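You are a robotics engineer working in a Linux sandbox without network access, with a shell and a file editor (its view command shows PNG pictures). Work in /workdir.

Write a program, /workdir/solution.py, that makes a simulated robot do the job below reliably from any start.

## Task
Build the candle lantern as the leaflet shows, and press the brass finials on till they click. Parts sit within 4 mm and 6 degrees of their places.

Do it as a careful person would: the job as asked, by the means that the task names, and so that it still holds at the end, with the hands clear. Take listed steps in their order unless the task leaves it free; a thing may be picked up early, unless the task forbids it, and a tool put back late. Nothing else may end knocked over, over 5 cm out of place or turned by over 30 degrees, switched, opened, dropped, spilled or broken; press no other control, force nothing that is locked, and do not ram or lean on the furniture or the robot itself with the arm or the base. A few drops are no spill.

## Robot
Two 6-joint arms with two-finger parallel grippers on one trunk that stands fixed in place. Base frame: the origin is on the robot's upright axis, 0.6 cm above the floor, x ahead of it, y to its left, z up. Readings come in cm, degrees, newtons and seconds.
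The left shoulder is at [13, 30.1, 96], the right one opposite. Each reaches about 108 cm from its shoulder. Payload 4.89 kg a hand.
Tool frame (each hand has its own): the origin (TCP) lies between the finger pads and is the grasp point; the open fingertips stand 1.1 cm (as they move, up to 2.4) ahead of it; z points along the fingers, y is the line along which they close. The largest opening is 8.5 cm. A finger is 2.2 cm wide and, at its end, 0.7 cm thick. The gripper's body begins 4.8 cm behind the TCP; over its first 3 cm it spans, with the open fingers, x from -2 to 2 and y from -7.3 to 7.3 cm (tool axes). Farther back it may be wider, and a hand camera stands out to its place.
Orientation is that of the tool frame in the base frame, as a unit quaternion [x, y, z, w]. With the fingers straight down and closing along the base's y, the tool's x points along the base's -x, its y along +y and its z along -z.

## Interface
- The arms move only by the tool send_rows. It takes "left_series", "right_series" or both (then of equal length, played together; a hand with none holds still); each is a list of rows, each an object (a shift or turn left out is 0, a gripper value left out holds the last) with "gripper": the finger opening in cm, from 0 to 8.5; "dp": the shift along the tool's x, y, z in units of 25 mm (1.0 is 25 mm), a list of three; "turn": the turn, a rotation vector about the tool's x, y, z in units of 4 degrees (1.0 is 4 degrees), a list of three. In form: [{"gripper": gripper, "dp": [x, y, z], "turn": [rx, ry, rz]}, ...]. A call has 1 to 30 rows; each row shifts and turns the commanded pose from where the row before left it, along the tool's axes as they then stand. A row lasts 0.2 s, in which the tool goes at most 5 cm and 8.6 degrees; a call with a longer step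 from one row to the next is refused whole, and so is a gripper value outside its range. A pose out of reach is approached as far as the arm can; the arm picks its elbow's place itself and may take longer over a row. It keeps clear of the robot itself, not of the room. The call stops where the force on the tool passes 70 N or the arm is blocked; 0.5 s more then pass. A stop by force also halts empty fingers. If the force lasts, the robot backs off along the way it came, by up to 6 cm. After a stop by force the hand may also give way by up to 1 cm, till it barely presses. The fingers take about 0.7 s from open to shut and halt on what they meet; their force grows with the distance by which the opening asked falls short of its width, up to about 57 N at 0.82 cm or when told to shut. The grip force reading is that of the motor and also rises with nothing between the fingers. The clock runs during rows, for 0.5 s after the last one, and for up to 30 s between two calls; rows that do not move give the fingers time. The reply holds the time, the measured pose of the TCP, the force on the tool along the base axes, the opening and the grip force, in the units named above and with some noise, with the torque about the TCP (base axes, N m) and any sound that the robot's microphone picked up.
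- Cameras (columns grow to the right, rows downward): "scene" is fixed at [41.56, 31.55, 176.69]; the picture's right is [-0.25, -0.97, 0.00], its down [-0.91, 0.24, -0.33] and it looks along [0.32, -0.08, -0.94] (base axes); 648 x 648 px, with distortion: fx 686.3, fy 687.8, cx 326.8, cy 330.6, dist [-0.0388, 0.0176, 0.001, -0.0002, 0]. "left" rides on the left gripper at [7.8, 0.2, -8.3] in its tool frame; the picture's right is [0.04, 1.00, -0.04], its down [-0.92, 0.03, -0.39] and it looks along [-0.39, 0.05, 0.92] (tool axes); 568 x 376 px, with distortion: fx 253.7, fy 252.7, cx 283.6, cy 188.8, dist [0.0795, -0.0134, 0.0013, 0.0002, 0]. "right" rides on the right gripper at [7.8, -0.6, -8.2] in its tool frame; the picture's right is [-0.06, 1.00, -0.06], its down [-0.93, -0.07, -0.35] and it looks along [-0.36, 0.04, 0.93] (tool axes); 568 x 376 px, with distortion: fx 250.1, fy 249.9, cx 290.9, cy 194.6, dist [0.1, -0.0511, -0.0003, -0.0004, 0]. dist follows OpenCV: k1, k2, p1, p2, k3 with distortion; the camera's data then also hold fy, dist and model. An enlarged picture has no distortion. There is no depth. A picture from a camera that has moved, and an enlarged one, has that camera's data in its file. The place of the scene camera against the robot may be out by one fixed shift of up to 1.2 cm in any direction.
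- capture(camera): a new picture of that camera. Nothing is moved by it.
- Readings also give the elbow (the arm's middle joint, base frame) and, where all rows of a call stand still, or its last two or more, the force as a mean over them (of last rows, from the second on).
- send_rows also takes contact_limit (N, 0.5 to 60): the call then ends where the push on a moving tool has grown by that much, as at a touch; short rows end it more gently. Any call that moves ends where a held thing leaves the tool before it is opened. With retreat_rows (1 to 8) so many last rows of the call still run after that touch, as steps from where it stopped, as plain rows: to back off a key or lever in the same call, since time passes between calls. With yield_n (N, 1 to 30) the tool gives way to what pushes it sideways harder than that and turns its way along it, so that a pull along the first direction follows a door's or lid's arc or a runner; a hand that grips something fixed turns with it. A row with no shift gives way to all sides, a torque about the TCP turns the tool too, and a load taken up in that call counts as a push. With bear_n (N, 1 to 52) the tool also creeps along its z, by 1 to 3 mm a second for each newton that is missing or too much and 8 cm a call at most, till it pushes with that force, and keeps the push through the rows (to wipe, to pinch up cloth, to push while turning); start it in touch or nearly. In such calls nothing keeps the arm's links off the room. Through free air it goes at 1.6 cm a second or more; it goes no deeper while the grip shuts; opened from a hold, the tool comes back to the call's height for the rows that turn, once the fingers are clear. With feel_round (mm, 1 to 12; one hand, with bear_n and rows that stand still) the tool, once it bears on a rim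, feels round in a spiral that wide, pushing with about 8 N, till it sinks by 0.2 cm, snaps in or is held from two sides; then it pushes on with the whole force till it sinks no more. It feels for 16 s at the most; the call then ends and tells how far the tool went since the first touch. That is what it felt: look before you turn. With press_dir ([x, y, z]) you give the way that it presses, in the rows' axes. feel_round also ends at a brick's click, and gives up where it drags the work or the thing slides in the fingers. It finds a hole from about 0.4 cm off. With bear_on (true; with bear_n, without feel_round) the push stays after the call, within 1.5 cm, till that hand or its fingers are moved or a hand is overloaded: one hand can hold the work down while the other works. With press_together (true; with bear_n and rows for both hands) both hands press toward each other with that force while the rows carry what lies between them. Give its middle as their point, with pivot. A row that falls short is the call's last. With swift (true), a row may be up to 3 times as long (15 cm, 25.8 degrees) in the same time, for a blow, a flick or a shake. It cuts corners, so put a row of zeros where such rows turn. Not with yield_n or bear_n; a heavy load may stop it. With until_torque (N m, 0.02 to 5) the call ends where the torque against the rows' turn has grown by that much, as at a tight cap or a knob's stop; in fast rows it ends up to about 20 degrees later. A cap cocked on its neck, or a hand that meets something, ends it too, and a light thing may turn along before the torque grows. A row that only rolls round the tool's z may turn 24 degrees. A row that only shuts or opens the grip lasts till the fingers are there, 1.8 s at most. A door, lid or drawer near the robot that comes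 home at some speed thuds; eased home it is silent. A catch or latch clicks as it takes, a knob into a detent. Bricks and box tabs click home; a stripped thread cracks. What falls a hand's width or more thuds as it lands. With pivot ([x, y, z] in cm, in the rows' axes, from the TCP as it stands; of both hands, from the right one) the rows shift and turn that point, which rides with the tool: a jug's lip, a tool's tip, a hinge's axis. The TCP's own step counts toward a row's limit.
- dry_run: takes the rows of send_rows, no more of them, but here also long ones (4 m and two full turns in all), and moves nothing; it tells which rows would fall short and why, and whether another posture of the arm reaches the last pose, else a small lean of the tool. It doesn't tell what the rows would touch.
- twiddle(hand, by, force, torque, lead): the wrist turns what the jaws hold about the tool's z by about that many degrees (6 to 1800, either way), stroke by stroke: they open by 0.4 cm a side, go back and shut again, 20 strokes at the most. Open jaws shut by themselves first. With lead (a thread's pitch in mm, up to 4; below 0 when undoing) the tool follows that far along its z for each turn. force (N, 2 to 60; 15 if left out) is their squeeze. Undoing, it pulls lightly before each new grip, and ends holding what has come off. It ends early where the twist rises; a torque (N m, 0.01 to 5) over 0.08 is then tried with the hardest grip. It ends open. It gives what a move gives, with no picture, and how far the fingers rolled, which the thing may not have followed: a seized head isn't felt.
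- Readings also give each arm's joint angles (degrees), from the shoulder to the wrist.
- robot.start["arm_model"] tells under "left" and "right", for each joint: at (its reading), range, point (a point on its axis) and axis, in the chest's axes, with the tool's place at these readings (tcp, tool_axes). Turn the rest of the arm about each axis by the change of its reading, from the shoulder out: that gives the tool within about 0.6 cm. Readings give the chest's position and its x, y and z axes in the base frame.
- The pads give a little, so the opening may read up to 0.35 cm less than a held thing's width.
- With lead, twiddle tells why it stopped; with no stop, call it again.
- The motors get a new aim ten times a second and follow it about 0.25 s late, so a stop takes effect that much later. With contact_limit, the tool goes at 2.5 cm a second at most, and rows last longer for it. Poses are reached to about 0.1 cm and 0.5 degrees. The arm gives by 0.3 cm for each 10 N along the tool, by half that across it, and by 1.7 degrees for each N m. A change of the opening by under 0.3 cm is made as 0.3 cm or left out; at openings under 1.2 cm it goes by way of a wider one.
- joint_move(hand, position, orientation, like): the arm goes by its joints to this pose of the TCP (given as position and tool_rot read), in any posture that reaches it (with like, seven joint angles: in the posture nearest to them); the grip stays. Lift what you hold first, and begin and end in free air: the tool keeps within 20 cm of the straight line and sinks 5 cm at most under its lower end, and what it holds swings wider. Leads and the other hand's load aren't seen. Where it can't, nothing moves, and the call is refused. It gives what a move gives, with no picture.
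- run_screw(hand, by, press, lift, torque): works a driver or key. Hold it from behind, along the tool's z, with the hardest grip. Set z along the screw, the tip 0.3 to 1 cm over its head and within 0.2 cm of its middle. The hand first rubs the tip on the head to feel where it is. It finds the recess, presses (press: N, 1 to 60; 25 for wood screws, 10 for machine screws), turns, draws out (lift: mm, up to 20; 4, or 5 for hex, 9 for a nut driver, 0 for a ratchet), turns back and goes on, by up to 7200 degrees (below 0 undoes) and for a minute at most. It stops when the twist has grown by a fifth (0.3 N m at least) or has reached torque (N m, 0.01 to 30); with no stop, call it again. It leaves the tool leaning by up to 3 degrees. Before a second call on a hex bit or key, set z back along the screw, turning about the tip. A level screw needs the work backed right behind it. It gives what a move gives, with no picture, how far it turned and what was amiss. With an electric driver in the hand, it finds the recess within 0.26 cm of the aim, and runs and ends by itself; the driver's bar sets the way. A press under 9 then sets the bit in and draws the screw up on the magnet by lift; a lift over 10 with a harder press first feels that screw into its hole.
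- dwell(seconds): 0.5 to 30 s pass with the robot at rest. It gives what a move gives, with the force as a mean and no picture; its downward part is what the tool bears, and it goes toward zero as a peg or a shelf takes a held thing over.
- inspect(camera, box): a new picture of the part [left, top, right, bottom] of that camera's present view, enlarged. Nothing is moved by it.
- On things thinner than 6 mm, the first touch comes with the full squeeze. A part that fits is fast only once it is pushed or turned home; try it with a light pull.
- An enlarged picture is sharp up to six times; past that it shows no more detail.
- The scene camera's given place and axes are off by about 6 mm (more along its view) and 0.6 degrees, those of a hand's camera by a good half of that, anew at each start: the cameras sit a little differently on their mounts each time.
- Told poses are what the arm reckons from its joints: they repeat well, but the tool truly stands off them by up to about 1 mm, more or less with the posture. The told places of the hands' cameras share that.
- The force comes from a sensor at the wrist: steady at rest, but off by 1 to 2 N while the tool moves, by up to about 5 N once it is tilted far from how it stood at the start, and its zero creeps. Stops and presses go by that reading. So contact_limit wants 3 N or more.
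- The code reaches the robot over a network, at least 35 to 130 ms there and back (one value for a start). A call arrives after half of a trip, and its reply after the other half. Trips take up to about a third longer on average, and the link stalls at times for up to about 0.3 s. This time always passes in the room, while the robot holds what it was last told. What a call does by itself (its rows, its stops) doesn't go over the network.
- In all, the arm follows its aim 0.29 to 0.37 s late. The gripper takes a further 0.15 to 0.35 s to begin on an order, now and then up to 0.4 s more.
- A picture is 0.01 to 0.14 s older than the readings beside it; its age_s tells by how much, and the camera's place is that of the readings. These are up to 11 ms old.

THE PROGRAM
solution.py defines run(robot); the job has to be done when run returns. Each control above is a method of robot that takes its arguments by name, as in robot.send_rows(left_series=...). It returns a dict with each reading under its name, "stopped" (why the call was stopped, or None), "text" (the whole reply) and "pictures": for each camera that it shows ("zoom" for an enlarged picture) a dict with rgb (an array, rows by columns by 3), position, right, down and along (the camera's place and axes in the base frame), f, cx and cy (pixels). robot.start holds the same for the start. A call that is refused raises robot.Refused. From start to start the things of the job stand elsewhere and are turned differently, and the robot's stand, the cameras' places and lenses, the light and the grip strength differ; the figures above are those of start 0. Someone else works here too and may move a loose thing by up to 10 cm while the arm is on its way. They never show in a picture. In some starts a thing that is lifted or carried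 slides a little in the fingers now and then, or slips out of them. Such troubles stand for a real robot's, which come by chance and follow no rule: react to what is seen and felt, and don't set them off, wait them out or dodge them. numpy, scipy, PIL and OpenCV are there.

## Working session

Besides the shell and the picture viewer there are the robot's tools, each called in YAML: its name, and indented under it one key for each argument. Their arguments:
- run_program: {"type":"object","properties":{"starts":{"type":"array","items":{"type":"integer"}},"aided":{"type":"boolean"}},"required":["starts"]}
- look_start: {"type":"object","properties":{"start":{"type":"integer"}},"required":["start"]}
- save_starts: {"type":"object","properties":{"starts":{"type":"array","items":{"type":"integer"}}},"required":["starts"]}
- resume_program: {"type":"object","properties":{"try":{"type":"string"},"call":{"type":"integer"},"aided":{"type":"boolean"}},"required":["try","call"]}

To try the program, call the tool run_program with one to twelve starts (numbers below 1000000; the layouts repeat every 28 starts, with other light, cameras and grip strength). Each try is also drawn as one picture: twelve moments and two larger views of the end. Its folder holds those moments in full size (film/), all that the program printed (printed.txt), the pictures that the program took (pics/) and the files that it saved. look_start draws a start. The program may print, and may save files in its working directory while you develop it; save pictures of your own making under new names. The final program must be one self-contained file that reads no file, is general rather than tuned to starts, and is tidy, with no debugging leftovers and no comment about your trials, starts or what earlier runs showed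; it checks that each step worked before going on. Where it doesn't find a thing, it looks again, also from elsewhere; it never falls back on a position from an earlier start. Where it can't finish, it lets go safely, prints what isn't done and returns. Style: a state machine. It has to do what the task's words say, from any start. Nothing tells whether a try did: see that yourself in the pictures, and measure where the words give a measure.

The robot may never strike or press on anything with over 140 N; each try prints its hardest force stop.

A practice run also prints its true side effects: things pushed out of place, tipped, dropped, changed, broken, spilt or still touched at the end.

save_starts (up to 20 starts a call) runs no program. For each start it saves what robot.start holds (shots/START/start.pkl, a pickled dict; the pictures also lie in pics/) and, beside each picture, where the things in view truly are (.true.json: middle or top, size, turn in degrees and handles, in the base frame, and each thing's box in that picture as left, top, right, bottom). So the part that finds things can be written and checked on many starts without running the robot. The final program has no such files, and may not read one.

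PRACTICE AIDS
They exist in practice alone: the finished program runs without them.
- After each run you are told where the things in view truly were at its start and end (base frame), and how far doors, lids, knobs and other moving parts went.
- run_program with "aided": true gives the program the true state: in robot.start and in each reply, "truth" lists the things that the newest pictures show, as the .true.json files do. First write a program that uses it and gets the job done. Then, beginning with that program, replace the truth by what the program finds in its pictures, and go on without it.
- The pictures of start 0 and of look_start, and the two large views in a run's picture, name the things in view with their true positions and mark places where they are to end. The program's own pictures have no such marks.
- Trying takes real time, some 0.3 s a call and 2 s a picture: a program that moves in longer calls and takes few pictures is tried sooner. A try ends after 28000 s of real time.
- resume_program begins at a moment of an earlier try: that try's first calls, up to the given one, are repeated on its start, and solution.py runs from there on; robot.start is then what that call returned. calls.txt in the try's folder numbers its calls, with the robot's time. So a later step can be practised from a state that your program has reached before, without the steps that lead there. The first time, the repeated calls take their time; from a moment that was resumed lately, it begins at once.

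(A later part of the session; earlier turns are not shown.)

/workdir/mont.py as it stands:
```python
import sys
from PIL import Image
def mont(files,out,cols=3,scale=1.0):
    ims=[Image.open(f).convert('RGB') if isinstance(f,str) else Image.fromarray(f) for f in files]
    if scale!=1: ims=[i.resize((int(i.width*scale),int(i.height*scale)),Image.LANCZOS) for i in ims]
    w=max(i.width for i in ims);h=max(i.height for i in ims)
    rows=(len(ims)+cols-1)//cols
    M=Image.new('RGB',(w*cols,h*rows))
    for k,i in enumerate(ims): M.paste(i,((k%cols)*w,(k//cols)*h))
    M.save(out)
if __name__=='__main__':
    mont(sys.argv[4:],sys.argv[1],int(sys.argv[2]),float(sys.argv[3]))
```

```bash
cd /workdir && cat src/70_plan.py
```

```text
# ---------------------------------------------------------------- the leaflet's steps, and how parts can be held

# A part's place in the base's frame; how far above it the part enters; how far above it the fingers let go.
Step = collections.namedtuple("Step", "kind seat lead short")
Grip = collections.namedtuple("Grip", "T width back cost")


def leaflet_steps(kit, tiers):
    """The steps in the leaflet's order; within each, the far places come first."""
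    corners = [np.array([a, b, 0]) * kit.pitch for a, b in QUADRANTS]
    steps = [Step("post", pose(corner), kit.tenon_length, 0) for corner in corners]
    steps.append(Step("candle", pose(), kit.ring_height, 0))
    for (tier, colour), yaw in itertools.product(enumerate(tiers), (90, 0, 180, 270)):
        seat = pose(R=rot(EZ, yaw)) @ pose((0, -kit.pitch, (2 * tier + 1) * kit.slat_rise))
        steps.append(Step(colour, seat, kit.post_height - 2 * tier * kit.slat_rise, 0 if tier else 0.9))
    steps.append(Step("top", pose(kit.post_height * EZ, rot(EZ, 90)), kit.peg_length, 0))
    return steps + [Step("finial", pose(corner + (kit.post_height + kit.top_thick) * EZ),
                         kit.peg_length - kit.top_thick, 0.3) for corner in corners]


def symmetries(kind):
    """The turns that leave a part as it is."""
    if kind in SLATS:
        return np.array([pose()] + [pose(R=rot(axis, 180)) for axis in (EX, EY, EZ)])
    return np.array([pose(R=rot(EZ, yaw)) for yaw in range(0, 360, dict(base=360, top=180, post=90).get(kind, 15))])


def grip_at(solid, T, width, cost=0.0):
    """The grip with the tool at T in the part's frame; back is how far the tool must draw back to be clear."""
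    return Grip(T, width, fingertip(width) - apply(inv(T), solid.vertices)[:, 2].min() + 0.9, cost)


@functools.cache
def grips(kit, kind):
    """The ways to hold a part. The fingers lean about the line along which they close."""
    found = []

    def add(point, lean, depth, width, cost, aside=0.0, frame=np.eye(3)):
        R = frame @ rot(EY, lean) @ tool_down()
        found.append(grip_at(kit.solids[kind], pose(point + R @ (aside, 0, depth - fingertip(width)), R), width, cost))

    def skimming(lean, lowest, edge=PAD_HALF):
        """The depth at which the pads' lowest corner lies so far under the point."""
        return (lowest - edge * abs(math.sin(math.radians(lean)))) / math.cos(math.radians(lean))

    if kind == "base":
        for lean, yaw in itertools.product((0, -8, 8, -16, 16, 24), range(0, 360, 15)):
            add(kit.ring_height * EZ, lean, skimming(lean, 0.6), 2 * kit.ring_out, 0.3 * abs(lean), frame=rot(EZ, yaw))
    elif kind == "post":
        for lean, depth in itertools.product(range(-130, 131, 10), (1.3, 0.85, 0.3)):
            add((kit.post_height - 1.8) * EZ, lean, depth, 2 * kit.post_half, 0.15 * abs(lean) + 10 * (1.3 - depth))
        for lean, depth in itertools.product((-120, -105, -90, -75, -60, 60, 75, 90, 105, 120), (0.85, 0.5)):
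            add(2.5 * EZ, lean, depth, 2 * kit.post_half, 30 - 10 * depth)
    elif kind == "candle":
        for lean, below in itertools.product(range(-130, 131, 10), (2.0, 5.0)):
            if below < 3 or abs(lean) > 55:
                add((kit.candle_height - below) * EZ, lean, 1.0, 2 * kit.candle_radius, 0.15 * abs(lean) + below)
    elif kind == "top":
        for lean, roll in itertools.product(range(-40, 41, 10), range(-30, 31, 10)):
            add(kit.handle_height * EZ, lean, 1.0, 2 * kit.handle_radius, 0.15 * abs(lean) + 0.6 * abs(roll),
                frame=rot(EX, roll))
    elif kind == "finial":
        for lean, (depth, aside) in itertools.product(range(-130, 131, 10), ((0.8, 0), (0.6, 0), (0.55, 0.45))):
            add((kit.finial_height - kit.head) * EZ, lean, depth, 2 * kit.head,
                0.1 * abs(lean) + 20 * (0.8 - depth) + 10 * aside, aside * np.sign(lean * (abs(lean) - 90)))
        for depth, aside in ((0.8, 0), (0.54, 0.45), (0.54, -0.45)):
            add(kit.finial_height / 2 * EZ, 0, depth, kit.finial_height, 30, aside, rot(EX, 90))
    else:
        for lean, x, depth in itertools.product(range(-45, 46, 9), range(-2, 3), (1.3, 0.85, 0.5)):
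            add(np.array([x, 0, kit.waist]), lean, depth, 2 * kit.slat_thick,
                0.15 * abs(lean) + 1.5 * abs(x) + 20 * (1.3 - depth))
        for lean, x in itertools.product((-18, 0, 18), (-1, 1)):
            add(np.array([x * (kit.slat_half - 0.5), 0, kit.slat_rise]), lean, 0.55, 2 * kit.slat_thick, 26)
        for lean, (x, half) in itertools.product(range(-60, 61, 15), ((0, kit.waist), (kit.slat_half - 0.8, kit.slat_rise))):
            corner = np.sign(lean) * 0.5 * PAD_HALF
            add(np.array([x, 0, 0]), lean, skimming(lean, kit.slat_thick - 0.1, abs(corner)), 2 * half,
                0.3 * abs(lean), aside=corner, frame=rot(EX, -90))
    return found


# ---------------------------------------------------------------- planning the moves

# A pose of a part; the straight way that it needs above that; the loose part that lies there, if any.
Spot = collections.namedtuple("Spot", "T lead cost part", defaults=(0.0, None))
Hold = collections.namedtuple("Hold", "arm spot grip T opening")

# The ways to set a part down for a new grip: its turn, the range of its headings, the cost.
UPENDED, ON_SIDE = rot(EY, 90), rot(EX, 90)
SLAT_STANDS = ((np.eye(3), 180, 0), (UPENDED, 180, 25), (ON_SIDE, 180, 5))
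STANDS = dict(base=(), top=((np.eye(3), 180, 0),), post=((np.eye(3), 90, 25), (ON_SIDE, 360, 10)),
              candle=((np.eye(3), 1, 0), (UPENDED, 360, 25)), finial=((np.eye(3), 1, 0), (UPENDED, 360, 10)),
              teal=SLAT_STANDS, red=SLAT_STANDS)


def spot_of(cell, part):
    """Where a loose part lies. A round one is taken as rolled so that its y is level."""
    R, points = part.T[:3, :3], apply(part.T, probes(part.solid))
    if part.kind in ROUND:
        R = rot(EZ, heading(R[:, 2])) @ rot(EY, angle_between(R[:, 2], EZ))
    leads = [2.4 if part.kind == "post" else 1.7]
    leads += [rise + 0.9 for rise in np.arange(0, 14, 0.6) if clearance(points + rise * EZ, 0.0, cell.built, 0.3) < 0.3]
    return Spot(pose(part.T[:3, 3], R), max(leads), 0.0, part)


def lies_on_base(cell, part):
    return abs(apply(inv(cell.base.T) @ part.T, part.solid.vertices)[:, :2]).max(1).min() < cell.kit.base_half - 0.5


def seat_of(base, step):
    return Spot(shifted(base @ step.seat, step.short * EZ), step.lead - step.short + 0.6)


def bare_places(cell, kind):
    """A few places on the mat with room for such a part, as far from all else as can be."""
    corners = cell.ground[-1].solid.vertices[:, :2]
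    low, high = corners.min(0), corners.max(0)
    grid = np.array([(x, y, 0.9) for x in np.arange(low[0], high[0]) for y in np.arange(low[1], high[1])])
    points = apply(cell.mat, grid)
    room = np.min([t.solid.distance(apply(inv(t.T), points), 12) for t in cell.things()]
                  + [field.distance(points) for field in cell.fields]
                  + [np.minimum(grid[:, :2] - low, high - grid[:, :2]).min(1) + 0.5], axis=0)
    needed = dict(top=8.5, post=6.5, finial=2.5).get(kind, 4.8)
    for _ in range(6):
        best = np.argmax(np.where(room < needed, -np.inf, room.clip(0, needed + 2) - 0.1 * grid[:, 0]))
        if room[best] < needed:
            return
        room[np.linalg.norm(points - points[best], axis=1) < 9] = 0
        yield np.r_[points[best, :2], cell.table]


def resting(solid, R, place):
    """The pose in which a solid, turned by R, has its middle over a place and its lowest point level with it."""
    return pose(place - np.r_[(R @ solid.centre)[:2], (solid.vertices @ R[2]).min()], R)


def resting_spots(cell, kind):
    """Poses in which a part can be set down on the bare mat."""
    return [Spot(resting(cell.kit.solids[kind], rot(EZ, yaw) @ turn, place), 1.5, cost)
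            for place in bare_places(cell, kind) for turn, headings, cost in STANDS[kind]
            for yaw in range(0, headings, 30)]


class Planner:
    """Finds the cheapest way to bring a part to a goal, setting it down for a new grip where need be.

    costs holds, for each spot, arm, grip and symmetry, what it costs to hold the part there like that.
    At first it only tells of reach; clearance is looked into for the entries that a best way uses.
    """

    REGRIP, UNTESTED, MOST_MOVES = 60.0, 5.0, 4

    def __init__(self, cell, kind, starts, goals, held=None, whim=0.0):
        """Starts are spots; or there are none, and held is the arm and the grip that hold the part now."""
        self.cell, self.kind, self.held = cell, kind, held
        self.arms = list(cell.arms.values())
        self.grips = grips(cell.kit, kind) + ([held[1]] if held else [])
        self.spots = starts + goals + resting_spots(cell, kind)
        self.starts, self.goals = np.arange(len(starts)), len(starts) + np.arange(len(goals))
        self.openings = {}
        self.tools = (np.array([s.T for s in self.spots])[:, None, None] @ symmetries(kind)
                      @ np.array([g.T for g in self.grips])[:, None])
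        spot, grip, turn = np.nonzero((self.tools[..., 2, 2] < 0.05) & (abs(self.tools[..., 2, 1]) < 0.6))
        tools = np.array([self.tools[spot, grip, turn]] * 3)
        tools[1, :, 2, 3] += np.array([s.lead for s in self.spots])[spot]
        tools[2, :, :3, 3] -= np.array([g.back for g in self.grips])[grip, None] * tools[0, :, :3, 2]
        shared = (np.array([g.cost for g in self.grips])[grip] + np.array([s.cost for s in self.spots])[spot]) / 2
        shared += self.UNTESTED + 12 * (1 + tools[0, :, 2, 2]) + 10 * abs(tools[0, :, 2, 1])
        self.costs = np.full((len(self.spots), len(self.arms)) + self.tools.shape[1:3], np.inf)
        for k, arm in enumerate(self.arms):
            self.costs[spot, k, grip, turn] = shared + arm.kin.strain(tools).max(0) + whim * cell.random.random(len(spot))

    def best_way(self):
        """The entries of costs along the cheapest way, from the first pick to the last release; or None."""
        costs = self.costs.min(3).reshape(len(self.spots), -1)
        lying, holding = np.full(len(costs), np.inf), np.full(costs.shape[1], np.inf)
        lying[self.starts] = 0
        if self.held:
            holding[(self.arms.index(self.held[0]) + 1) * len(self.grips) - 1] = 0
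        layers = []
        for move in range(self.MOST_MOVES):
            picks = lying[:, None] + costs
            releases = (picks.min(0) if move or not self.held else holding) + costs
            lying = releases.min(1) + self.REGRIP
            layers.append((picks.argmin(0), releases.argmin(1), lying[self.goals]))
            lying[:self.goals[-1] + 1] = np.inf
        totals = np.array([layer[2] for layer in layers])
        if totals.min() == np.inf:
            return None
        last, goal = np.unravel_index(totals.argmin(), totals.shape)
        way, spot = [], self.goals[goal]
        for picked_at, held_by, _ in layers[last::-1]:
            arm, grip = divmod(held_by[spot], len(self.grips))
            way = [(s, arm, grip, self.costs[s, arm, grip].argmin()) for s in (picked_at[held_by[spot]], spot)] + way
            spot = way[0][0]
        self.total = totals.min()  #DEV
        return way[1:] if self.held else way

    def tightness(self, entry):
        """What the lack of room costs for an entry. Notes the best opening for it."""
        cell, (arm, spot, grip, T, _) = self.cell, self.hold(entry)
        things = cell.things(but=spot.part)
        corners = apply(T, fingers(round(grip.width, 1)).vertices)
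        if clearance(corners, 0.0, cell.ground) < 0.03 or cell.arm_room(arm, T, things, 0.3) < 0.2:
            return np.inf
        room = -np.inf
        for spare in (0.9, 0.55, 0.35):
            if room < min(spare, 0.5):
                free = min(cell.hand_room(T, grip.width + 2 * spare, things, 0.6), spare + 0.05)
                if free > room + 0.03:
                    room, self.openings[entry] = free, grip.width + 2 * spare
        if room < 0.03:
            return np.inf
        part, others = Thing(cell.kit.solids[self.kind], spot.T), [t for t in cell.loose if t is not spot.part]
        for height in np.arange(spot.lead, 0, -1.2):
            above = shifted(T, height * EZ)
            if (cell.arm_room(arm, above, things, 0.3) < 0.2 or cell.hand_room(above, grip.width, things, 0.1) < 0.03
                    or clearance(apply(part.T, probes(part.solid)) + height * EZ, 0.0, others, 0) < -0.18):
                return np.inf
        return 60 * max(0.5 - room, 0)

    def hold(self, entry):
        spot, arm, grip, turn = entry
        return Hold(self.arms[arm], self.spots[spot], self.grips[grip], self.tools[spot, grip, turn],
                    self.openings.get(entry))

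    def reachable(self, entry):
        """Whether the hand can get to an entry from above, both empty and with the part."""
        arm, spot, grip, T, opening = self.hold(entry)
        part = Thing(self.cell.kit.solids[self.kind], spot.T, self.kind)
        things = self.cell.things(but=spot.part)
        aloft = arm.kin.nearest(shifted(T, (self.cell.table + 32 - T[2, 3]) * EZ))
        return (self.cell.route(arm, T @ pose(-grip.back * EZ), aloft, opening, things + [part]) is not None
                and (not spot.lead or self.cell.route(arm, shifted(T, spot.lead * EZ), aloft, grip.width, things,
                                                      part.at(inv(T) @ spot.T)) is not None))

    def first_move(self):
        """The holds for the pick (unless the part is held) and the release of the first move; or None."""
        tested, reached = set(), set()
        while (way := self.best_way()) is not None:
            order = [way[0], way[-1]] + way
            entry = next((e for e in order if e not in tested), None)
            if entry is not None:
                tested.add(entry)
                self.costs[entry] += self.tightness(entry) - self.UNTESTED
                continue
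            entry = next((e for e in order if e not in reached), None)
            if entry is None:
                self.way, self.tested = way, tested  #DEV
                return [self.hold(e) for e in way[:1 if self.held else 2]]
            reached.add(entry)
            if not self.reachable(entry):
                self.costs[entry] = np.inf
        self.tested = tested  #DEV
        return None


def lantern_at(kit, base, steps):
    return [Thing(kit.solids[step.kind], base @ step.seat, step.kind) for step in steps]


def base_place(cell, steps):
    """A pose near the base's own at which all slats are within reach, and the loose parts in the way there."""
    kind = steps[5].kind
    entries = np.array([shifted(s.seat, (s.lead + 1) * EZ) for s in steps if s.kind == kind])
    easy = np.array([g.T for g in grips(cell.kit, kind) if g.T[2, 2] < -0.94 and g.cost < 6])
    tools = (entries[:, None, None] @ symmetries(kind)[[0, 3]] @ easy[:, None]).reshape(len(entries), -1, 4, 4)
    start, points, options = cell.base.T, probes(cell.base.solid), []
    for shift, toward, yaw in itertools.product((0, 1.5, 3, 4.2), range(90, 271, 30), (0, -8, 8, -16, 16, -24, 24)):
        T = start @ pose(rot(EZ, toward) @ EX * shift, rot(EZ, yaw))
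        strain = np.min([arm.kin.strain(T @ tools).min(1) for arm in cell.arms.values()], axis=0).max()
        if strain < np.inf:
            if not shift and not yaw:
                return start, []
            swept = np.vstack([apply(P, points) for P in line(start, T, 1.5, 8)])
            in_way = [part for part in cell.loose if clearance(swept, 0.0, [part]) < 0.4]
            options.append((3 * strain + 1.5 * shift + 0.6 * abs(yaw) + 40 * len(in_way), T, in_way))
    return min(options, key=lambda option: option[0])[1:] if options else (start, [])


def hemmed_in(cell, base, steps):
    """The loose parts that could no longer be picked once the lantern has grown on a base at this pose."""
    ahead = copy.copy(cell)
    for part in cell.loose:
        if np.linalg.norm((part.middle - base[:3, 3])[:2]) < 21:
            turn = [step.kind for step in steps].index(part.kind)
            ahead.built = [cell.base.at(base)] + lantern_at(cell.kit, base, steps[:turn])
            ahead.loose = [other for other in cell.loose if other.kind in [step.kind for step in steps[turn:]]]
            goals = [seat_of(base, step) for step in steps if step.kind == part.kind]
            if Planner(ahead, part.kind, [spot_of(ahead, part)], goals).first_move() is None:
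                yield part


def move_aside(cell, part, whim=0.0):
    """The first move that takes a part to a free place well away from the lantern and from where it is."""
    goals = [spot for spot in resting_spots(cell, part.kind)
             if gap(spot.T, cell.base.T)[0] > 16 and gap(spot.T, part.T)[0] > 4]
    return Planner(cell, part.kind, [spot_of(cell, part)], goals, whim=whim).first_move() if goals else None
```

```bash
cd /workdir && cat src/80_steps.py
```

```text
# ---------------------------------------------------------------- looking at the work

SURVEY_POINTS = ((-3, 28), (-8, 14), (-10, 0), (-8, -14), (-3, -28))
SEARCHES = ((0.25, 0.15), (0.5, 0.25, 0.15), (1.2, 0.5, 0.2), (2.5, 1.2, 0.5, 0.2))
ANYHOW = Rest(0, (0, 10), (0, 16))


def look_at_leaflet(cell, attempt):
    """Views of the space behind the mat; from the second attempt on, a hand also looks from nearer."""
    views = [cell.look("scene", cell.patch((9, 30), (-24, 24), 24), 0)] + [cell.look(hand) for hand in HANDS]
    if attempt:
        arm = cell.arms[HANDS[attempt % 2]]
        direction = cell.mat[:3, :3] @ (-1, 0.1 * attempt * arm.kin.side, 0.8)
        T = cell.vantage(arm, apply(cell.mat, (21, 0, 13)), 45, direction)
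        if T is not None:
            cell.take_up(arm, [T])
            cell.travel(arm, T)
            views.insert(0, cell.look(arm.name))
            cell.park(arm)
    return views


def look_around(cell, attempt):
    """Views of the whole mat from the hands and the scene camera; every attempt looks from other sides."""
    views, left, right = [], *cell.arms.values()
    spread = 1 + 0.3 * (attempt % 3 == 2)
    points = [apply(cell.mat, (x, y * spread, 0)) for x, y in SURVEY_POINTS]
    direction = EZ + 0.5 * (attempt > 0) * rot(EZ, 100 * attempt) @ EX
    for arm, order in ((left, points), (right, points[::-1])):
        for point in order:
            if min(left, right, key=lambda a: np.linalg.norm(point - a.kin.origin)) is arm:
                T = cell.vantage(arm, point, 36 * spread, direction)
                if T is not None:
                    cell.take_up(arm, [T])
                    cell.travel(arm, T)
                    views.append(cell.look(arm.name))
        cell.park(arm)
    return views + [cell.look("scene", cell.patch((-26, 20), (y - 22, y + 22), 0), 0) for y in (-32, 0, 32)]


def lantern_play(cell, shift=0.4, turn=2.0):
    return Play(cell.built, (shift, shift, 0.05), (0, 0, turn), cell.base.T)


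def lantern_support(cell, views, scenery):
    scores = np.array([edge_support(thing, views, scenery) for thing in cell.built])
    return scores[:, 0] @ scores[:, 1] / (scores[:, 1].sum() + 10)


def put_lantern(cell, T):
    change = T @ inv(cell.base.T)
    for thing in cell.built:
        thing.T = change @ thing.T


def find_lantern(cell, views):
    """Finds what has been built so far, also if it has been moved."""
    before = cell.base.T
    fit(list(itertools.product(cell.built, views)), [lantern_play(cell)], cell.things(), (0.6, 0.25))
    if lantern_support(cell, views, cell.things()) > 0.6:
        return
    put_lantern(cell, before)
    found = Survey(cell, views, cell.fixtures + [t for t in cell.loose if t.kind == "top"]).complete(["base"])
    if not found:
        raise Setback("the lantern is not where it was")
    turn = wrap(heading(found[0].T[:3, 0]) - heading(before[:3, 0]), 90)
    put_lantern(cell, pose(np.r_[found[0].T[:2, 3], before[2, 3]], rot(EZ, turn) @ before[:3, :3]))


def lodged(cell, steps):
    """Parts as they would be had they dropped into the places of these steps, or got stuck on the way in."""
    return [Thing(cell.kit.solids[step.kind], shifted(cell.base.T @ step.seat, rise * EZ), step.kind, rest=ANYHOW)
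            for step in steps for rise in np.arange(0, step.lead + 0.5, 0.8)]


def take_stock(cell, steps, attempt):
    """Finds the lantern, the loose parts for these steps, and what stands around them."""
    views = look_around(cell, attempt)
    find_lantern(cell, views)
    survey = Survey(cell, views, cell.things())
    for part in cell.loose:
        survey.settle(part)
    kept = [part for part in cell.loose if survey.confirms(part)]
    held = [arm.load for arm in cell.arms.values() if arm.load]
    wanted = (collections.Counter([step.kind for step in steps] + ["rack"])
              - collections.Counter(t.kind for t in kept + held + cell.fixtures))
    hints = lodged(cell, [step for step in steps if step.kind == steps[0].kind]) if cell.fields else []
    found = survey.complete(list(wanted.elements()), hints)
    if not cell.fields:
        survey.adjust(kept + found, cell.onlookers)
        cell.corrections["scene"] = inv(views[-1].told) @ views[-1].T
        cell.ground = [slab(cell, (-27, 70), (-120, 120), (-40, -MAT_THICKNESS)),
                       slab(cell, *measure_mat(survey), (-2, 0))]
    cell.fields = map_surroundings(survey)
    cell.fixtures += [t for t in found if t.kind == "rack"]
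    cell.loose = kept + [t for t in found if t.kind != "rack"]
    LOG.say('stock', len(kept), [(t.kind, apply(inv(cell.mat), t.middle).round(1).tolist(), t.dbg) for t in found], REJ); REJ.clear()  #DEV
    for candle in found:
        if candle.kind == "candle" and candle not in hints:
            find_wick(cell, candle)


def find_wick(cell, candle):
    """Turns the candle's pose end for end if the wick is not at its upper end."""
    height, axis = cell.kit.candle_height, candle.T[:3, 2]
    ends = [candle.T, candle.T @ pose(height * EZ, rot(EY, 180))]
    arm = min(cell.arms.values(), key=lambda a: np.linalg.norm(candle.middle - a.kin.origin))
    shown, hidden = ends if axis @ (unit(arm.kin.origin - candle.middle) + 2 * EZ) > 0 else ends[::-1]
    face = apply(shown, np.vstack([circle(r, height) for r in np.arange(0.05, 1.0, 0.05)]))
    view = cell.look("scene", face, 3)
    if angle_between(view.T[:3, 3] - face[0], shown[:3, 2]) > 55 or view.hidden(face, cell.things(candle)).any():
        T = cell.vantage(arm, face[0], 30, shown[:3, 2] + 0.7 * EZ)
        if T is None:
            raise Setback("the candle's ends cannot be looked at")
        cell.take_up(arm, [T])
        cell.travel(arm, T)
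        view = cell.look(arm.name, face, 3)
    grey = cv2.GaussianBlur(view.rgb.mean(2, dtype=np.float32), (0, 0), 1)
    specks = 1 - grey / (cv2.morphologyEx(grey, cv2.MORPH_CLOSE, np.ones((15, 15))) + 1)
    LOG.say('wick', view.camera, np.percentile(sample(specks, view.project(face)[None]), (50, 90, 99, 100)))  #DEV
    candle.T = shown if sample(specks, view.project(face)[None]).max() > 0.09 else hidden


def without_spin(part, before):
    """A round part's pose, turned about its own axis no more than the pose before."""
    if part.kind not in ROUND:
        return part.T
    return pose(part.T[:3, 3], turn_onto(before[:3, 2], part.T[:3, 2]) @ before[:3, :3])


def refit(part, play, views, scenery, searches):
    """Fits a part where it is expected; wider searches follow while the fit is not good. Returns its support."""
    expected, best, pose_of_best = part.T, -1.0, None
    for reaches in searches:
        part.T = expected
        fit([(part, view) for view in views], [play()], scenery, reaches)
        support, count = edge_support(part, views, scenery)
        support *= count / (count + 6)
        LOG.say('  refit', part.kind, reaches[0], *[edge_support(part, [v], scenery) for v in views], sixD(inv(expected) @ without_spin(part, expected)))  #DEV
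        if support > best + 0.04:
            best, pose_of_best = support, without_spin(part, expected)
        if best > 0.78:
            break
    part.T = pose_of_best
    return best


def sight_part(cell, arm, part):
    """Measures a loose part with the camera of the hand that is about to pick it."""
    view = cell.look(arm.name, outline([part]), 1.5)
    if refit(part, lambda: resting_play(part), [view], cell.things(), SEARCHES[:3]) < 0.5:
        raise Setback(f"the {NAMES[part.kind]} is not where it was")


def sight_lantern(cell, arm, extra, lantern):
    """Views from both hands of the lantern (if given) and one more thing; all is placed as this hand sees it."""
    marks = Thing(pads(round(arm.width, 2)), arm.at)
    views = [cell.look(hand.name, outline([extra, marks] + lantern), 1.5) for hand in (arm, cell.other(arm))]
    for view in views:
        view.screens = [Thing(t.solid, t.T, fuzz=-0.03) for t in view.screens if not t.kind]
    plays = [Play(views[1:], 0.2, 0.03)] + ([lantern_play(cell)] if lantern else [])
    scenery = cell.things() + [extra]
    for reaches in SEARCHES[1:]:
        fit(list(itertools.product(lantern or [marks], views)), plays, scenery, reaches)
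        LOG.say('  lantern', *[float(lantern_support(cell, [v], scenery)) for v in views], 'pads', *[edge_support(marks, [v], scenery) for v in views], *[(p.used * p.sigma)[[0, 1, 2, 5]] * (1, 1, 1, 57) for p in plays])  #DEV
        if not lantern or lantern_support(cell, views, scenery) > 0.6:
            return views
    raise Setback("the lantern is not where it was")


def sight_load(cell, arm, at_lantern):
    """Measures how the part sits in the fingers."""
    load = arm.load
    held = load.at(arm.at @ load.T)
    views = sight_lantern(cell, arm, held, cell.built if at_lantern else [])
    contact = arm.at @ pose((fingertip(arm.width) - 0.7) * EZ)
    turn = (3 if load.kind in ROUND + ("top",) else 0.7, 6, 1.5)
    if refit(held, lambda: Play([held], (0.4, 0.08, 0.4), turn, contact), views, cell.things(), SEARCHES) < 0.5:
        raise Setback(f"the {NAMES[load.kind]} is not seen in the fingers")
    load.T = inv(arm.at) @ held.T


def sight_seated(cell, arm, step):
    """The part of a step as it is seen on the lantern."""
    part = Thing(cell.kit.solids[step.kind], cell.base.T @ step.seat, step.kind, rest=ANYHOW)
    views = sight_lantern(cell, arm, part, cell.built)
    part.T = cell.base.T @ step.seat
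    if refit(part, lambda: Play([part], (0.12, 0.12, 0.6), 2), views, cell.things(), SEARCHES[:3]) < 0.5:
        raise Setback(f"the {NAMES[step.kind]} is not seen in its place")
    return part


def is_seated(part, seat):
    return any(alike(seat @ turn, without_spin(part, seat), 0.35, 5) for turn in symmetries(part.kind))


# ---------------------------------------------------------------- handling the parts

TOUCH, HARDEST_PRESS = 6.0, 52.0  # N


def creep(arm, T, step=0.45, limit=TOUCH):
    """Goes straight to T, slowly and only as far as the first touch. Returns the distance that is left."""
    arm.follow(line(arm.aim, T, step, 3), contact_limit=limit)
    return gap(arm.at, T)[0]


def glide(arm, T, step=1.2):
    stopped = arm.follow(line(arm.aim, T, step, 4))
    if stopped:
        raise Setback(stopped)


def standoff(T, grip):
    return T @ pose(-grip.back * EZ)


def close_on(arm, T, grip, part):
    """Goes in from the standoff and shuts the fingers on a part."""
    glide(arm, standoff(T, grip))
    if creep(arm, T) > 0.25:
        glide(arm, standoff(T, grip))
        raise Setback(f"the fingers touched something on their way to the {NAMES[part.kind]}")
    opening = arm.opening
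    if abs(arm.grip(grip.width - 0.55 if part.kind == "candle" else max(grip.width - 0.9, 0)) + 0.08 - grip.width) > 0.3:
        arm.grip(opening)
        glide(arm, standoff(T, grip))
        raise Setback(f"the fingers did not close on the {NAMES[part.kind]}")


def let_go(arm, grip, opening):
    arm.grip(opening)
    glide(arm, arm.kin.nearest(standoff(arm.aim, grip)), 1.0)


def lift_clear(cell, arm):
    """Feels its way straight up, till the hand is above all parts."""
    arm.aim = arm.at.copy()
    rise = cell.table + 22 - arm.at[2, 3]
    if rise > 0.5:
        arm.follow(arm.climb(arm.aim, rise)[1:], contact_limit=2.5 * TOUCH)


def set_down(cell, arm):
    """Lowers the load onto a bare place of the mat till it touches, however it sits in the fingers, and lets go."""
    load, things = arm.load, cell.obstacles(arm)
    turns = [arm.at[:3, :3]] + [tool_down(yaw) for yaw in range(0, 360, 45)]
    for place, R in itertools.product(bare_places(cell, load.kind), turns):
        T = resting(load.solid, R @ load.T[:3, :3], place + 5 * EZ) @ inv(load.T)
        if (cell.room(arm, shifted(T, -5 * EZ), arm.width, things) > -0.3
                and cell.route(arm, arm.aim, T, arm.width, things, load)):
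            cell.travel(arm, T)
            break
    creep(arm, shifted(arm.aim, (cell.table - arm.aim[2, 3]) * EZ))
    arm.load = None
    arm.grip(arm.width + 2)
    lift_clear(cell, arm)


def press_pose(cell, finial, whim):
    """An arm and a tool pose in which the shut fingertips just touch a finial's crown, as upright as can be."""
    crown, options = apply(finial.T, cell.kit.finial_height * EZ), []
    for arm in cell.arms.values():
        outward = heading(crown - arm.kin.origin)
        for lean, side, roll in itertools.product(range(0, 41, 5), (0, -25, 25), (0, 90, -90, 180)):
            R = tool_down(outward + side + roll, lean, outward + side)
            edge = -unit(R[2] * (1, 1, 0)) * (PAD_HALF - 0.1, PAD_THICK - 0.1, 0) * min(lean / 15, 1)
            T = pose(crown - R @ (edge + fingertip(0) * EZ), R)
            strain = arm.kin.strain(np.array([T, shifted(T, 2.5 * EZ)])).max()
            options.append((strain + lean + 0.1 * gap(arm.at, T)[0] + whim * cell.random.random(), arm, T))
    for cost, arm, T in sorted(options, key=lambda option: option[0]):
        if cost < np.inf and cell.room(arm, shifted(T, -0.5 * EZ), 0, cell.things(but=finial)) > 0.3:
            return arm, T
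    raise Setback("no hand can press this finial")


def press_home(arm, T):
    """Pushes straight down from above T, harder and harder till it clicks. Returns whether it did."""
    above = shifted(T, 1.0 * EZ)
    glide(arm, above)
    arm.follow([above] * 2)
    zero, clicks = arm.force, arm.clicks
    way = unit(-EZ - 0.5 * T[2, 2] * T[:3, 2])  # the arm gives most along the tool
    creep(arm, shifted(T, -1.2 * EZ), 0.3)
    for _ in range(14):
        push = arm.force - zero
        LOG.say('press', push, arm.at[:3, 3] - T[:3, 3])  #DEV
        if arm.clicks > clicks or push[2] > HARDEST_PRESS or gap(arm.at, T)[0] > 0.7:
            break
        deeper = shifted(arm.aim, 0.35 * way + 0.01 * push * (1, 1, 0))
        arm.follow(line(arm.aim, deeper, 0.2) + [deeper] * 2, contact_limit=4 * TOUCH)
    glide(arm, arm.kin.nearest(shifted(T, 2.5 * EZ)))
    return arm.clicks > clicks
```

```bash
cd /workdir && cat src/90_job.py; cat dev.py; cat ed.py; cat tmp/lg.sh
```

```text
# ---------------------------------------------------------------- the job

class State(enum.Enum):
    """Each state is carried out by the method of Job with its name, which returns the next state."""
    CALIBRATE = enum.auto()
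    READ_LEAFLET = enum.auto()
    SURVEY = enum.auto()
    PREPARE = enum.auto()
    PLAN = enum.auto()
    PICK = enum.auto()
    SLIDE = enum.auto()
    CARRY = enum.auto()
    PUT = enum.auto()
    CHECK = enum.auto()
    PRESS = enum.auto()
    RECOVER = enum.auto()
    REPLAN = enum.auto()
    SET_DOWN = enum.auto()
    FINISH = enum.auto()
    END = enum.auto()


class Job:
    """The state machine that builds the lantern."""

    PATIENCE = 6  # setbacks in a row
    MOVES = 30    # moves planned without a part going in
    PRESSES = 3   # tries to make one finial click

    def __init__(self, robot):
        self.cell = Cell(robot)
        self.todo = None       # the leaflet's steps that are left
        self.unclicked = {}    # the finials that sit loose on their pegs, and how often each was pressed
        self.pick_hold = self.put_hold = None
        self.step = None       # the step that the present move completes, if it does
        self.set_aside = []
        self.setbacks = 0      # since a part last went in
        self.moves = 0         # likewise
        self.misses = 0        # since the last pick

    def run(self):
        state = State.CALIBRATE
        while state is not State.END:
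            LOG.say(state.name, 'cpu', round(time.process_time()))  #DEV
            try:
                state = getattr(self, state.name.lower())()
            except Setback as setback:
                print(LOG.n, end=' '); LOG.say('SETBACK', setback)  #DEV
                print(f"{state.name.lower()}: {setback}")
                self.setbacks += 1
                state = State.RECOVER if self.setbacks <= self.PATIENCE else State.FINISH

    @property
    def arm(self):
        return self.put_hold.arm

    @property
    def holding(self):
        return any(arm.load for arm in self.cell.arms.values())

    @property
    def next_steps(self):
        return [step for step in self.todo if step.kind == self.todo[0].kind]

    @property
    def whim(self):
        """After a setback, some chance enters the choice of grips, so that a bad one is not tried over and over."""
        return 8.0 * max(self.setbacks - 1, 0)

    def calibrate(self):
        cell = self.cell
        first_sight(cell)
        arm = calibrate(cell, self.setbacks)
        cell.park(arm)
        onlookers = ("scene", cell.other(arm).name)
        for camera in onlookers:
            if not calibrate_onlooker(cell, camera):
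                raise Setback(f"the {camera} camera does not show the base")
        cell.onlookers, self.setbacks = onlookers, 0
        return State.READ_LEAFLET

    def read_leaflet(self):
        cell = self.cell
        views = look_at_leaflet(cell, self.setbacks)
        leaflet = find_leaflet(cell, views)
        tiers = leaflet and (read_tiers(leaflet, views[:1]) or read_tiers(leaflet, views))
        if not tiers:
            raise Setback("the leaflet could not be read")
        cell.fixtures = [leaflet]
        self.todo, self.setbacks = leaflet_steps(cell.kit, tiers), 0
        return State.SURVEY

    def survey(self):
        take_stock(self.cell, self.todo, self.setbacks)
        self.tick_off()
        return State.REPLAN if self.holding else State.PREPARE

    def tick_off(self):
        """Counts a loose part as built in if it sits in one of the next places. Returns whether one does."""
        cell = self.cell
        for step, part in itertools.product(self.next_steps, cell.loose):
            if part.kind == step.kind and is_seated(part, cell.base.T @ step.seat):
                part.T = cell.base.T @ step.seat
                cell.loose.remove(part)
                cell.built.append(part)
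                if part.kind == "finial":
                    self.unclicked[part] = 0
                self.todo = [other for other in self.todo if other is not step]
                self.setbacks = self.moves = 0
                return True
        return False

    def prepare(self):
        """Before the first post goes in: draws the base within reach, and clears the parts that it would hem in."""
        cell = self.cell
        if len(cell.built) > 1:
            return State.PLAN
        place, in_way = base_place(cell, self.todo)
        for part in itertools.chain(in_way, hemmed_in(cell, place, self.todo)):
            if self.set_aside.count(part) < 3 and self.begin(move_aside(cell, part)):
                self.set_aside.append(part)
                return State.PICK
        if place is not cell.base.T and not in_way:
            here = Spot(cell.base.T, 0.0, part=cell.base)
            if self.begin(Planner(cell, "base", [here], [Spot(place, 0.0)], whim=self.whim).first_move()):
                return State.PICK
        return State.PLAN

    def begin(self, move, step=None, goal=None):
        if self.moves >= self.MOVES:
            raise Setback("too many moves have led nowhere")
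        if move is not None:
            self.moves += 1
            self.pick_hold, self.put_hold = move[0], move[-1]
            self.step = step if self.put_hold.spot is goal else None
            LOG.say('move', self.arm.name, move[0].spot.part and move[0].spot.part.kind, self.step and self.step.kind, *[(angle_between(h.T[:3, 2], -EZ), h.opening - h.grip.width) for h in move], *[self.arm.kin.joints(h.T).round() for h in move], sixD(move[0].grip.T))  #DEV
        return move is not None

    def begin_step(self, starts, held=None):
        """Looks for a way to bring a part to one of the next places."""
        for step in self.next_steps[:2 + self.setbacks]:
            goal = seat_of(self.cell.base.T, step)
            if self.begin(Planner(self.cell, step.kind, starts, [goal], held, self.whim).first_move(), step, goal):
                return True
        return False

    def plan(self):
        """Plans the next move toward the leaflet's next step; a part that is in the way is dealt with first."""
        cell = self.cell
        if any(count < self.PRESSES for count in self.unclicked.values()):
            return State.PRESS
        if not self.todo:
            return State.FINISH
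        kind = self.todo[0].kind
        strays = [part for part in cell.loose if lies_on_base(cell, part)]
        parts = [part for part in strays or cell.loose if part.kind == kind]
        if not parts and not strays:
            raise Setback(f"no {NAMES[kind]} is to be seen")
        if parts and self.begin_step([spot_of(cell, part) for part in parts]):
            return State.PICK

        def nearness(other):
            return min(np.linalg.norm(other.middle - part.middle) for part in parts + strays)

        for other in sorted(cell.loose, key=nearness):
            if (nearness(other) < 11 and other not in parts and self.set_aside.count(other) < 3
                    and self.begin(move_aside(cell, other, self.whim))):
                self.set_aside.append(other)
                return State.PICK
        raise Setback(f"there is no way to bring a {NAMES[kind]} to its place")

    def pick(self):
        """Measures the part from close by, grips it and lifts it free."""
        cell, (arm, spot, grip, T, opening) = self.cell, self.pick_hold
        part, before = spot.part, spot.part.T
        cell.take_up(arm, [T, self.put_hold.T])
        cell.travel(arm, standoff(T, grip), opening)
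        sight_part(cell, arm, part)
        T = part.T @ inv(before) @ T
        if not alike(T, self.pick_hold.T, 0.3, 4):
            return State.PREPARE
        close_on(arm, T, grip, part)
        if part is cell.base:
            return State.SLIDE
        cell.loose.remove(part)
        part.T = inv(arm.at) @ T @ inv(grip.T)
        arm.load, self.misses = part, 0
        glide(arm, shifted(T, spot.lead * EZ), 0.8)
        return State.CARRY

    def slide(self):
        """Draws the bare base over the mat."""
        arm, grip, start = self.arm, self.put_hold.grip, self.arm.at
        try:
            creep(arm, shifted(self.put_hold.T, (arm.aim[2, 3] - self.put_hold.T[2, 3]) * EZ), limit=2 * TOUCH)
        finally:
            put_lantern(self.cell, arm.at @ inv(start) @ self.cell.base.T)
            let_go(arm, grip, self.put_hold.opening)
        sight_part(self.cell, arm, self.cell.base)
        return State.PLAN

    def target(self):
        """The tool pose that puts the load, as it sits in the fingers, at its spot."""
        arm, spot, grip, T, _ = self.put_hold
        now = seat_of(self.cell.base.T, self.step).T if self.step else spot.T
        return now @ inv(spot.T) @ T @ inv(grip.T) @ inv(arm.load.T)

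    def carry(self):
        """Brings the load over its spot and measures it there."""
        cell, arm, lead = self.cell, self.arm, self.put_hold.spot.lead
        for _ in range(3):
            before = self.target()
            cell.travel(arm, arm.kin.nearest(shifted(before, (lead + 2) * EZ)))
            sight_load(cell, arm, self.step is not None)
            if not alike(self.put_hold.T, self.target(), 1.5, 8):
                return State.REPLAN
            if alike(before, self.target(), 0.6, 5):
                return State.PUT
        raise Setback(f"the {NAMES[arm.load.kind]} keeps sliding in the fingers")

    def put(self):
        """Lowers the load into its place, or onto the mat, and lets go."""
        cell, (arm, spot, grip, _, opening) = self.cell, self.put_hold
        part, T = arm.load, self.target()
        entry = shifted(T, spot.lead * EZ)
        glide(arm, entry)
        if creep(arm, shifted(T, -0.05 * EZ)) > 0.4 and self.step:
            creep(arm, shifted(T, -0.05 * EZ), 0.3, 2.5 * TOUCH)
        LOG.say('put', arm.at[:3, 3] - T[:3, 3], gap(arm.at, T))  #DEV
        if arm.at[2, 3] - T[2, 3] > 0.55:
            glide(arm, entry)
            raise Setback(f"the {NAMES[part.kind]} did not go in")
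        part.T, arm.load = arm.at @ part.T, None
        let_go(arm, grip, opening)
        if self.step:
            return State.CHECK
        part.T, part.rest = self.put_hold.T @ inv(grip.T), UPRIGHT
        cell.loose.append(part)
        return State.PREPARE

    def check(self):
        """Looks whether the part sits in its place; if not, it counts as loose again."""
        self.cell.loose.append(sight_seated(self.cell, self.arm, self.step))
        if not self.tick_off():
            raise Setback(f"the {NAMES[self.step.kind]} does not sit right")
        return State.PLAN

    def press(self):
        """Presses a finial home with the shut fingertips."""
        cell = self.cell
        finial = min(self.unclicked, key=self.unclicked.get)
        arm, T = press_pose(cell, finial, 10.0 * self.unclicked[finial])
        self.unclicked[finial] += 1
        LOG.say('presser', arm.name, angle_between(T[:3, 2], -EZ), arm.kin.joints(T).round())  #DEV
        before = finial.middle
        cell.take_up(arm, [T])
        cell.travel(arm, shifted(T, 2.5 * EZ), 0)
        sight_lantern(cell, arm, finial, cell.built)
        if not press_home(arm, shifted(T, finial.middle - before)):
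            raise Setback("the finial did not click")
        del self.unclicked[finial]
        return State.PLAN

    def recover(self):
        """Goes back as far as the setback calls for."""
        if not self.cell.onlookers:
            return State.CALIBRATE
        if self.todo is None:
            return State.READ_LEAFLET
        self.misses += 1
        if self.holding and self.misses == 1:
            return State.CARRY
        for arm in self.cell.arms.values():
            lift_clear(self.cell, arm)
        return State.SET_DOWN if self.holding and self.misses > 2 else State.SURVEY

    def replan(self):
        """Plans anew from the grip as it is now."""
        arm, load = self.arm, self.arm.load
        grip = grip_at(load.solid, inv(load.T), self.put_hold.grip.width)
        if load.kind == self.todo[0].kind and self.begin_step([], (arm, grip)):
            self.cell.take_up(arm, [self.put_hold.T])
            return State.CARRY
        return State.SET_DOWN

    def set_down(self):
        set_down(self.cell, self.arm)
        return State.SURVEY

    def finish(self):
        """Lets go of what is held, takes the hands clear and tells what is not done."""
        cell = self.cell
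        for arm in sorted(cell.arms.values(), key=lambda a: gap(a.at, cell.mat)[0]) if cell.built else ():
            with contextlib.suppress(Setback):
                if arm.load:
                    lift_clear(cell, arm)
                    set_down(cell, arm)
            with contextlib.suppress(Setback):
                lift_clear(cell, arm)
                cell.park(arm)
        if self.todo is None:
            print("Not done: no part of the lantern has been put in.")
            return State.END
        counts = collections.Counter(step.kind for step in self.todo)
        left = [f"{count} x {NAMES[kind]} not put in" for kind, count in counts.items()]
        left += [f"{len(self.unclicked)} x finial not heard to click"] * bool(self.unclicked)
        print(f"Not done: {', '.join(left)}." if left else "The lantern is built, and all four finials clicked.")
        print('t', round(LOG.t), 'n', LOG.n, 'cpu', round(time.process_time()))  #DEV
        return State.END


def run(robot):
    job = Job(robot)  #DEV
    try: return job.run()  #DEV
    except Exception: return traceback.print_exc(file=sys.stdout)  #DEV
    finally: LOG.save(job.cell)  #DEV
    Job(robot).run()
import glob,pickle,sys,time,json,os
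for _f in sorted(glob.glob('/workdir/src/*.py')): exec(compile(open(_f).read(),_f,'exec'))
from PIL import Image
from rect import hcat,vcat,loadpic
from mont import mont
np.set_printoptions(precision=3,suppress=True,linewidth=170)
def draw(view,things,scenery=(),k=1.5,text=''):
    im=cv2.resize(view.rgb,None,fx=k,fy=k,interpolation=cv2.INTER_CUBIC)
    for t in traces_of([(x,view) for x in things],list(scenery),0.2):
        s=t.match(np.zeros(len(t.points)),0.05)[1]
        for p,q in zip((view.project(t.points)+.5)*k-.5,s): cv2.circle(im,tuple(np.rint(p*16).astype(int)),14,(0,255,0) if q>.25 else (255,0,255),-1,cv2.LINE_AA,4)
    cv2.putText(im,text,(5,20),0,0.6,(255,255,0),2)
    return im
def show(T): return np.r_[T[:3,3],rotvec(T[:3,:3])].round(2)
from scipy.spatial import cKDTree
class Dims:
    "dev: free part sizes"
    def __init__(s,things,kind,names,scale):
        s.things,s.kind,s.names,s.scale=things,kind,names,scale;s.used=np.zeros(len(names));s.build()
    def solid(s):
        k=Kit.__new__(Kit);k.scale=s.scale
        for n,v in Kit.SIZES.items(): setattr(k,n,v*s.scale)
        return k.slat(s.kind) if s.kind in('teal','red') else getattr(k,s.kind)()
    def build(s):
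        so=s.solid()
        for t in s.things:t.solid=so
        s.alt=[]
        for n in s.names:
            Kit.SIZES[n]+=1e-5;s.alt.append(cKDTree(s.solid().edges[:,:3]));Kit.SIZES[n]-=1e-5
    def slope(s,tr):
        J=np.zeros((len(tr.points),len(s.names)))
        if any(tr.thing is t for t in s.things):
            x=apply(inv(tr.thing.T),tr.points);pl=tr.pull@tr.thing.T[:3,:3]
            for k,a in enumerate(s.alt):
                d,i=a.query(x);J[:,k]=np.where(d<1e-3,((a.data[i]-x)*pl).sum(1)/1e-5*0.2,0)
        return J
    def move(s,step):
        s.used+=step
        for n,d in zip(s.names,step):Kit.SIZES[n]+=d*0.2
        s.build()
    def __str__(s): return ', '.join(f'{n}={Kit.SIZES[n]:.3f}' for n in s.names)
def shotview(s,cam='scene'):
    p=dict(pickle.load(open(f'shots/{s}/start.pkl','rb'))['pictures'][cam])
    K=np.array([[p['f'],0,p['cx']],[0,p['fy'],p['cy']],[0,0,1]]);K2=K.copy();K2[1,1]=p['f']
    p['rgb']=cv2.undistort(p['rgb'],K,np.array(p['dist']),None,K2);return View(p,cam,np.eye(4))
class FakeRobot:
    class Refused(Exception): pass
    def __init__(s,start): s.start=start
SURV=[0,1,2,3,4,5,6,7,8,37,10,11,12,13,14,15,16,17,57]
def survey_log(s):
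    "-> cell (calibrated), {tag:[views]}"
    f=sorted(glob.glob(f'/workdir/runs/00[89]_start{s}/log.pkl')+glob.glob(f'/workdir/runs/010_start{s}/log.pkl'))[0]
    L=pickle.load(open(f,'rb'));cell=Cell(FakeRobot(L['start']));cell.kit=Kit(L['scale']);cell.corrections=L['corrections']
    set_base(cell,Thing(cell.kit.solids['base'],L['base'],'base'));V={}
    for tag,cam,png,f,c,told,st in L['views']:
        v=View(dict(rgb=cv2.imdecode(png,1),f=f,cx=c[0],cy=c[1],position=told[:3,3],right=told[:3,0],down=told[:3,1],along=told[:3,2]),cam,cell.corrections[cam])
        for n,a in cell.arms.items():
            a.at,a.joints,a.width=st[n];a.aim=a.at.copy();v.screens+=cell.body(a)[:1 if n==cam else None]
        V.setdefault(tag,[]).append(v)
    for v in [V['cal'][1],V['onlook'][0],V['onlook'][-1]]: learn_tint(cell,v)
    for vs in V.values():
        for v in vs: v.mat_tint=cell.mat_tints[v.camera]
    return cell,V
LC=np.array([(190,190,170),(120,60,20),(0,160,170),(220,0,0),(80,30,90),(130,170,255),(255,255,255),(255,190,0),(0,255,0),(0,0,0)],np.uint8)
def labels(v):
    im=LC[np.argmax(list(v.colours.values()),0)];im[v.screened]//=2;return im
def truth(s): return json.load(open(f'/workdir/shots/{s}/pics/000_scene.true.json'))['things']
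def found_cell(s):
    L=pickle.load(open(f'/workdir/tmp/cell{s}.pkl','rb'));cell=Cell(FakeRobot(L['start']));cell.kit=Kit(L['scale'])
    set_base(cell,Thing(cell.kit.solids['base'],L['base'],'base'))
    found,LT,tiers,F,m=pickle.load(open(f'/workdir/tmp/found{s}.pkl','rb'))
    th=[Thing(cell.kit.solids[k],T,k,rest=Rest(*r)) for k,T,r in found]
    cell.fixtures=[t for t in th if t.kind=='rack']+[Thing(Solid([(block((-21,21),(0,29.7),(-.2,0)),"")],spacing=.8),LT,'leaflet')]
    cell.loose=[t for t in th if t.kind!='rack']
    for d in F:
        f=Field.__new__(Field);f.__dict__=d;cell.fields.append(f)
    cell.ground=[slab(cell,(-27,70),(-120,120),(-40,-MAT_THICKNESS)),slab(cell,*m,(-2,0))]
    return cell,tiers
class Run:
    def __init__(s,name):
        s.dir=sorted(glob.glob(f'/workdir/runs/{name}' if isinstance(name,str) else f'/workdir/runs/*_start{name}'))[-1]
        s.L=pickle.load(open(s.dir+'/log.pkl','rb'));s.V={v[0]:v for v in s.L['views']};s.kit=Kit(s.L['scale'])
    def cell(s,n):
        L=s.L;cell=Cell(FakeRobot(L['start']));cell.kit=s.kit;cell.mat=L['mat'];cell.corrections=dict(L['corrections']);cell.mat_tints=L['tints']
        cell.ground=[Thing(Solid([(g,'')],spacing=20),cell.mat) for g in L['ground']]
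        for d in L['fields']:
            f=Field.__new__(Field);f.__dict__=d;cell.fields.append(f)
        v=s.V[max(k for k in s.V if k<=n)]
        sol=dict(s.kit.solids,leaflet=Solid([(block((-21,21),(0,29.7),(-.2,0)),"")],spacing=.8))
        cell.fixtures,cell.built,cell.loose=[[Thing(sol[k],T.copy(),k,rest=r and Rest(*r)) for k,T,r in g] for g in v[9]]
        for nm,a in cell.arms.items(): a.at,a.joints,a.width=v[8][nm];a.aim=a.at.copy()
        return cell
    def view(s,n):
        _,cam,png,f,c,told,T,tint,*_=s.V[n];cell=s.cell(n)
        v=View(dict(rgb=cv2.imdecode(png,1),f=f,cx=c[0],cy=c[1],position=told[:3,3],right=told[:3,0],down=told[:3,1],along=told[:3,2]),cam,inv(told)@T,s.L['tints'].get(cam))
        for nm,a in cell.arms.items(): v.screens+=cell.body(a)[:1 if nm==cam else None]
        return v
    def replay(s,n):
        "cell at view n whose look() hands out the logged views from n on"
        cell=s.cell(n);it=iter(sorted(k for k in s.V if k>=n));cell.seen=[]
        def look(cam,*a):
            v=next(v for v in map(s.view,it) if v.camera==cam);cell.seen.append(v);return v
        cell.look=look;return cell
    def pics(s,ns,cols=3,k=1.0,over=True,out='/workdir/tmp/a.png'):
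        ims=[]
        for n in ns:
            c=s.cell(n);v=s.view(n);im=draw(v,c.things() if over else [],c.things(),k*(1 if v.camera!='scene' else 376/648),f'{n} {v.camera}')
            ims.append(im)
        grid(ims,cols,out)
def grid(ims,cols,out='/workdir/tmp/a.png'):
    h,w=max(i.shape[0] for i in ims),max(i.shape[1] for i in ims)
    ims=[np.pad(i,((0,h-i.shape[0]),(0,w-i.shape[1]),(0,0))) for i in ims];ims+=[ims[0]*0]*(-len(ims)%cols)
    Image.fromarray(np.vstack([np.hstack(ims[i:i+cols]) for i in range(0,len(ims),cols)])).save(out)
def events(r,state):
    "(call no of last view, kind) of the refits in a state"
    out={};st=None
    for l in open(r.dir+'/log.txt'):
        w=l.split()
        if len(w)>3 and w[3]=='cpu': st=w[2]
        if len(w)>3 and w[2]=='refit' and st==state: out[int(w[0])]=w[3]
    return out.items()
def surveys(r):
    "(cell, views) of each survey of a run"
    a=None
    for l in open(r.dir+'/log.txt'):
        w=l.split()
        if len(w)>3 and w[2]=='SURVEY': a=int(w[0])
        if len(w)>3 and w[2]=='stock':
            b=int(w[0]);yield b,r.cell(b),[r.view(n) for n in r.V if a<n<=b]
def sub(f,a,b,cnt=1):
    f='/workdir/src/'+f if not f.startswith('/') else f
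    s=open(f).read(); assert a in s,(f,a); open(f,'w').write(s.replace(a,b,cnt))
def between(f,a,b,new):
    f='/workdir/src/'+f if not f.startswith('/') else f
    s=open(f).read(); i=s.index(a); j=s.index(b,i) if b else len(s); open(f,'w').write(s[:i]+new+s[j:])
# usage: lg.sh start [from to] [grep -v pattern]
d=$(ls -d /workdir/runs/*_start$1 | tail -1)
awk -v a=${2:-0} -v b=${3:-99999} '$1>=a && $1<=b' $d/log.txt | grep -Ev "${4:-cpu}" | sed 's/, /,/g; s/\.0\([],]\)/\1/g; s/contact_limit/cl/; s/  */ /g' | cut -c1-220
```

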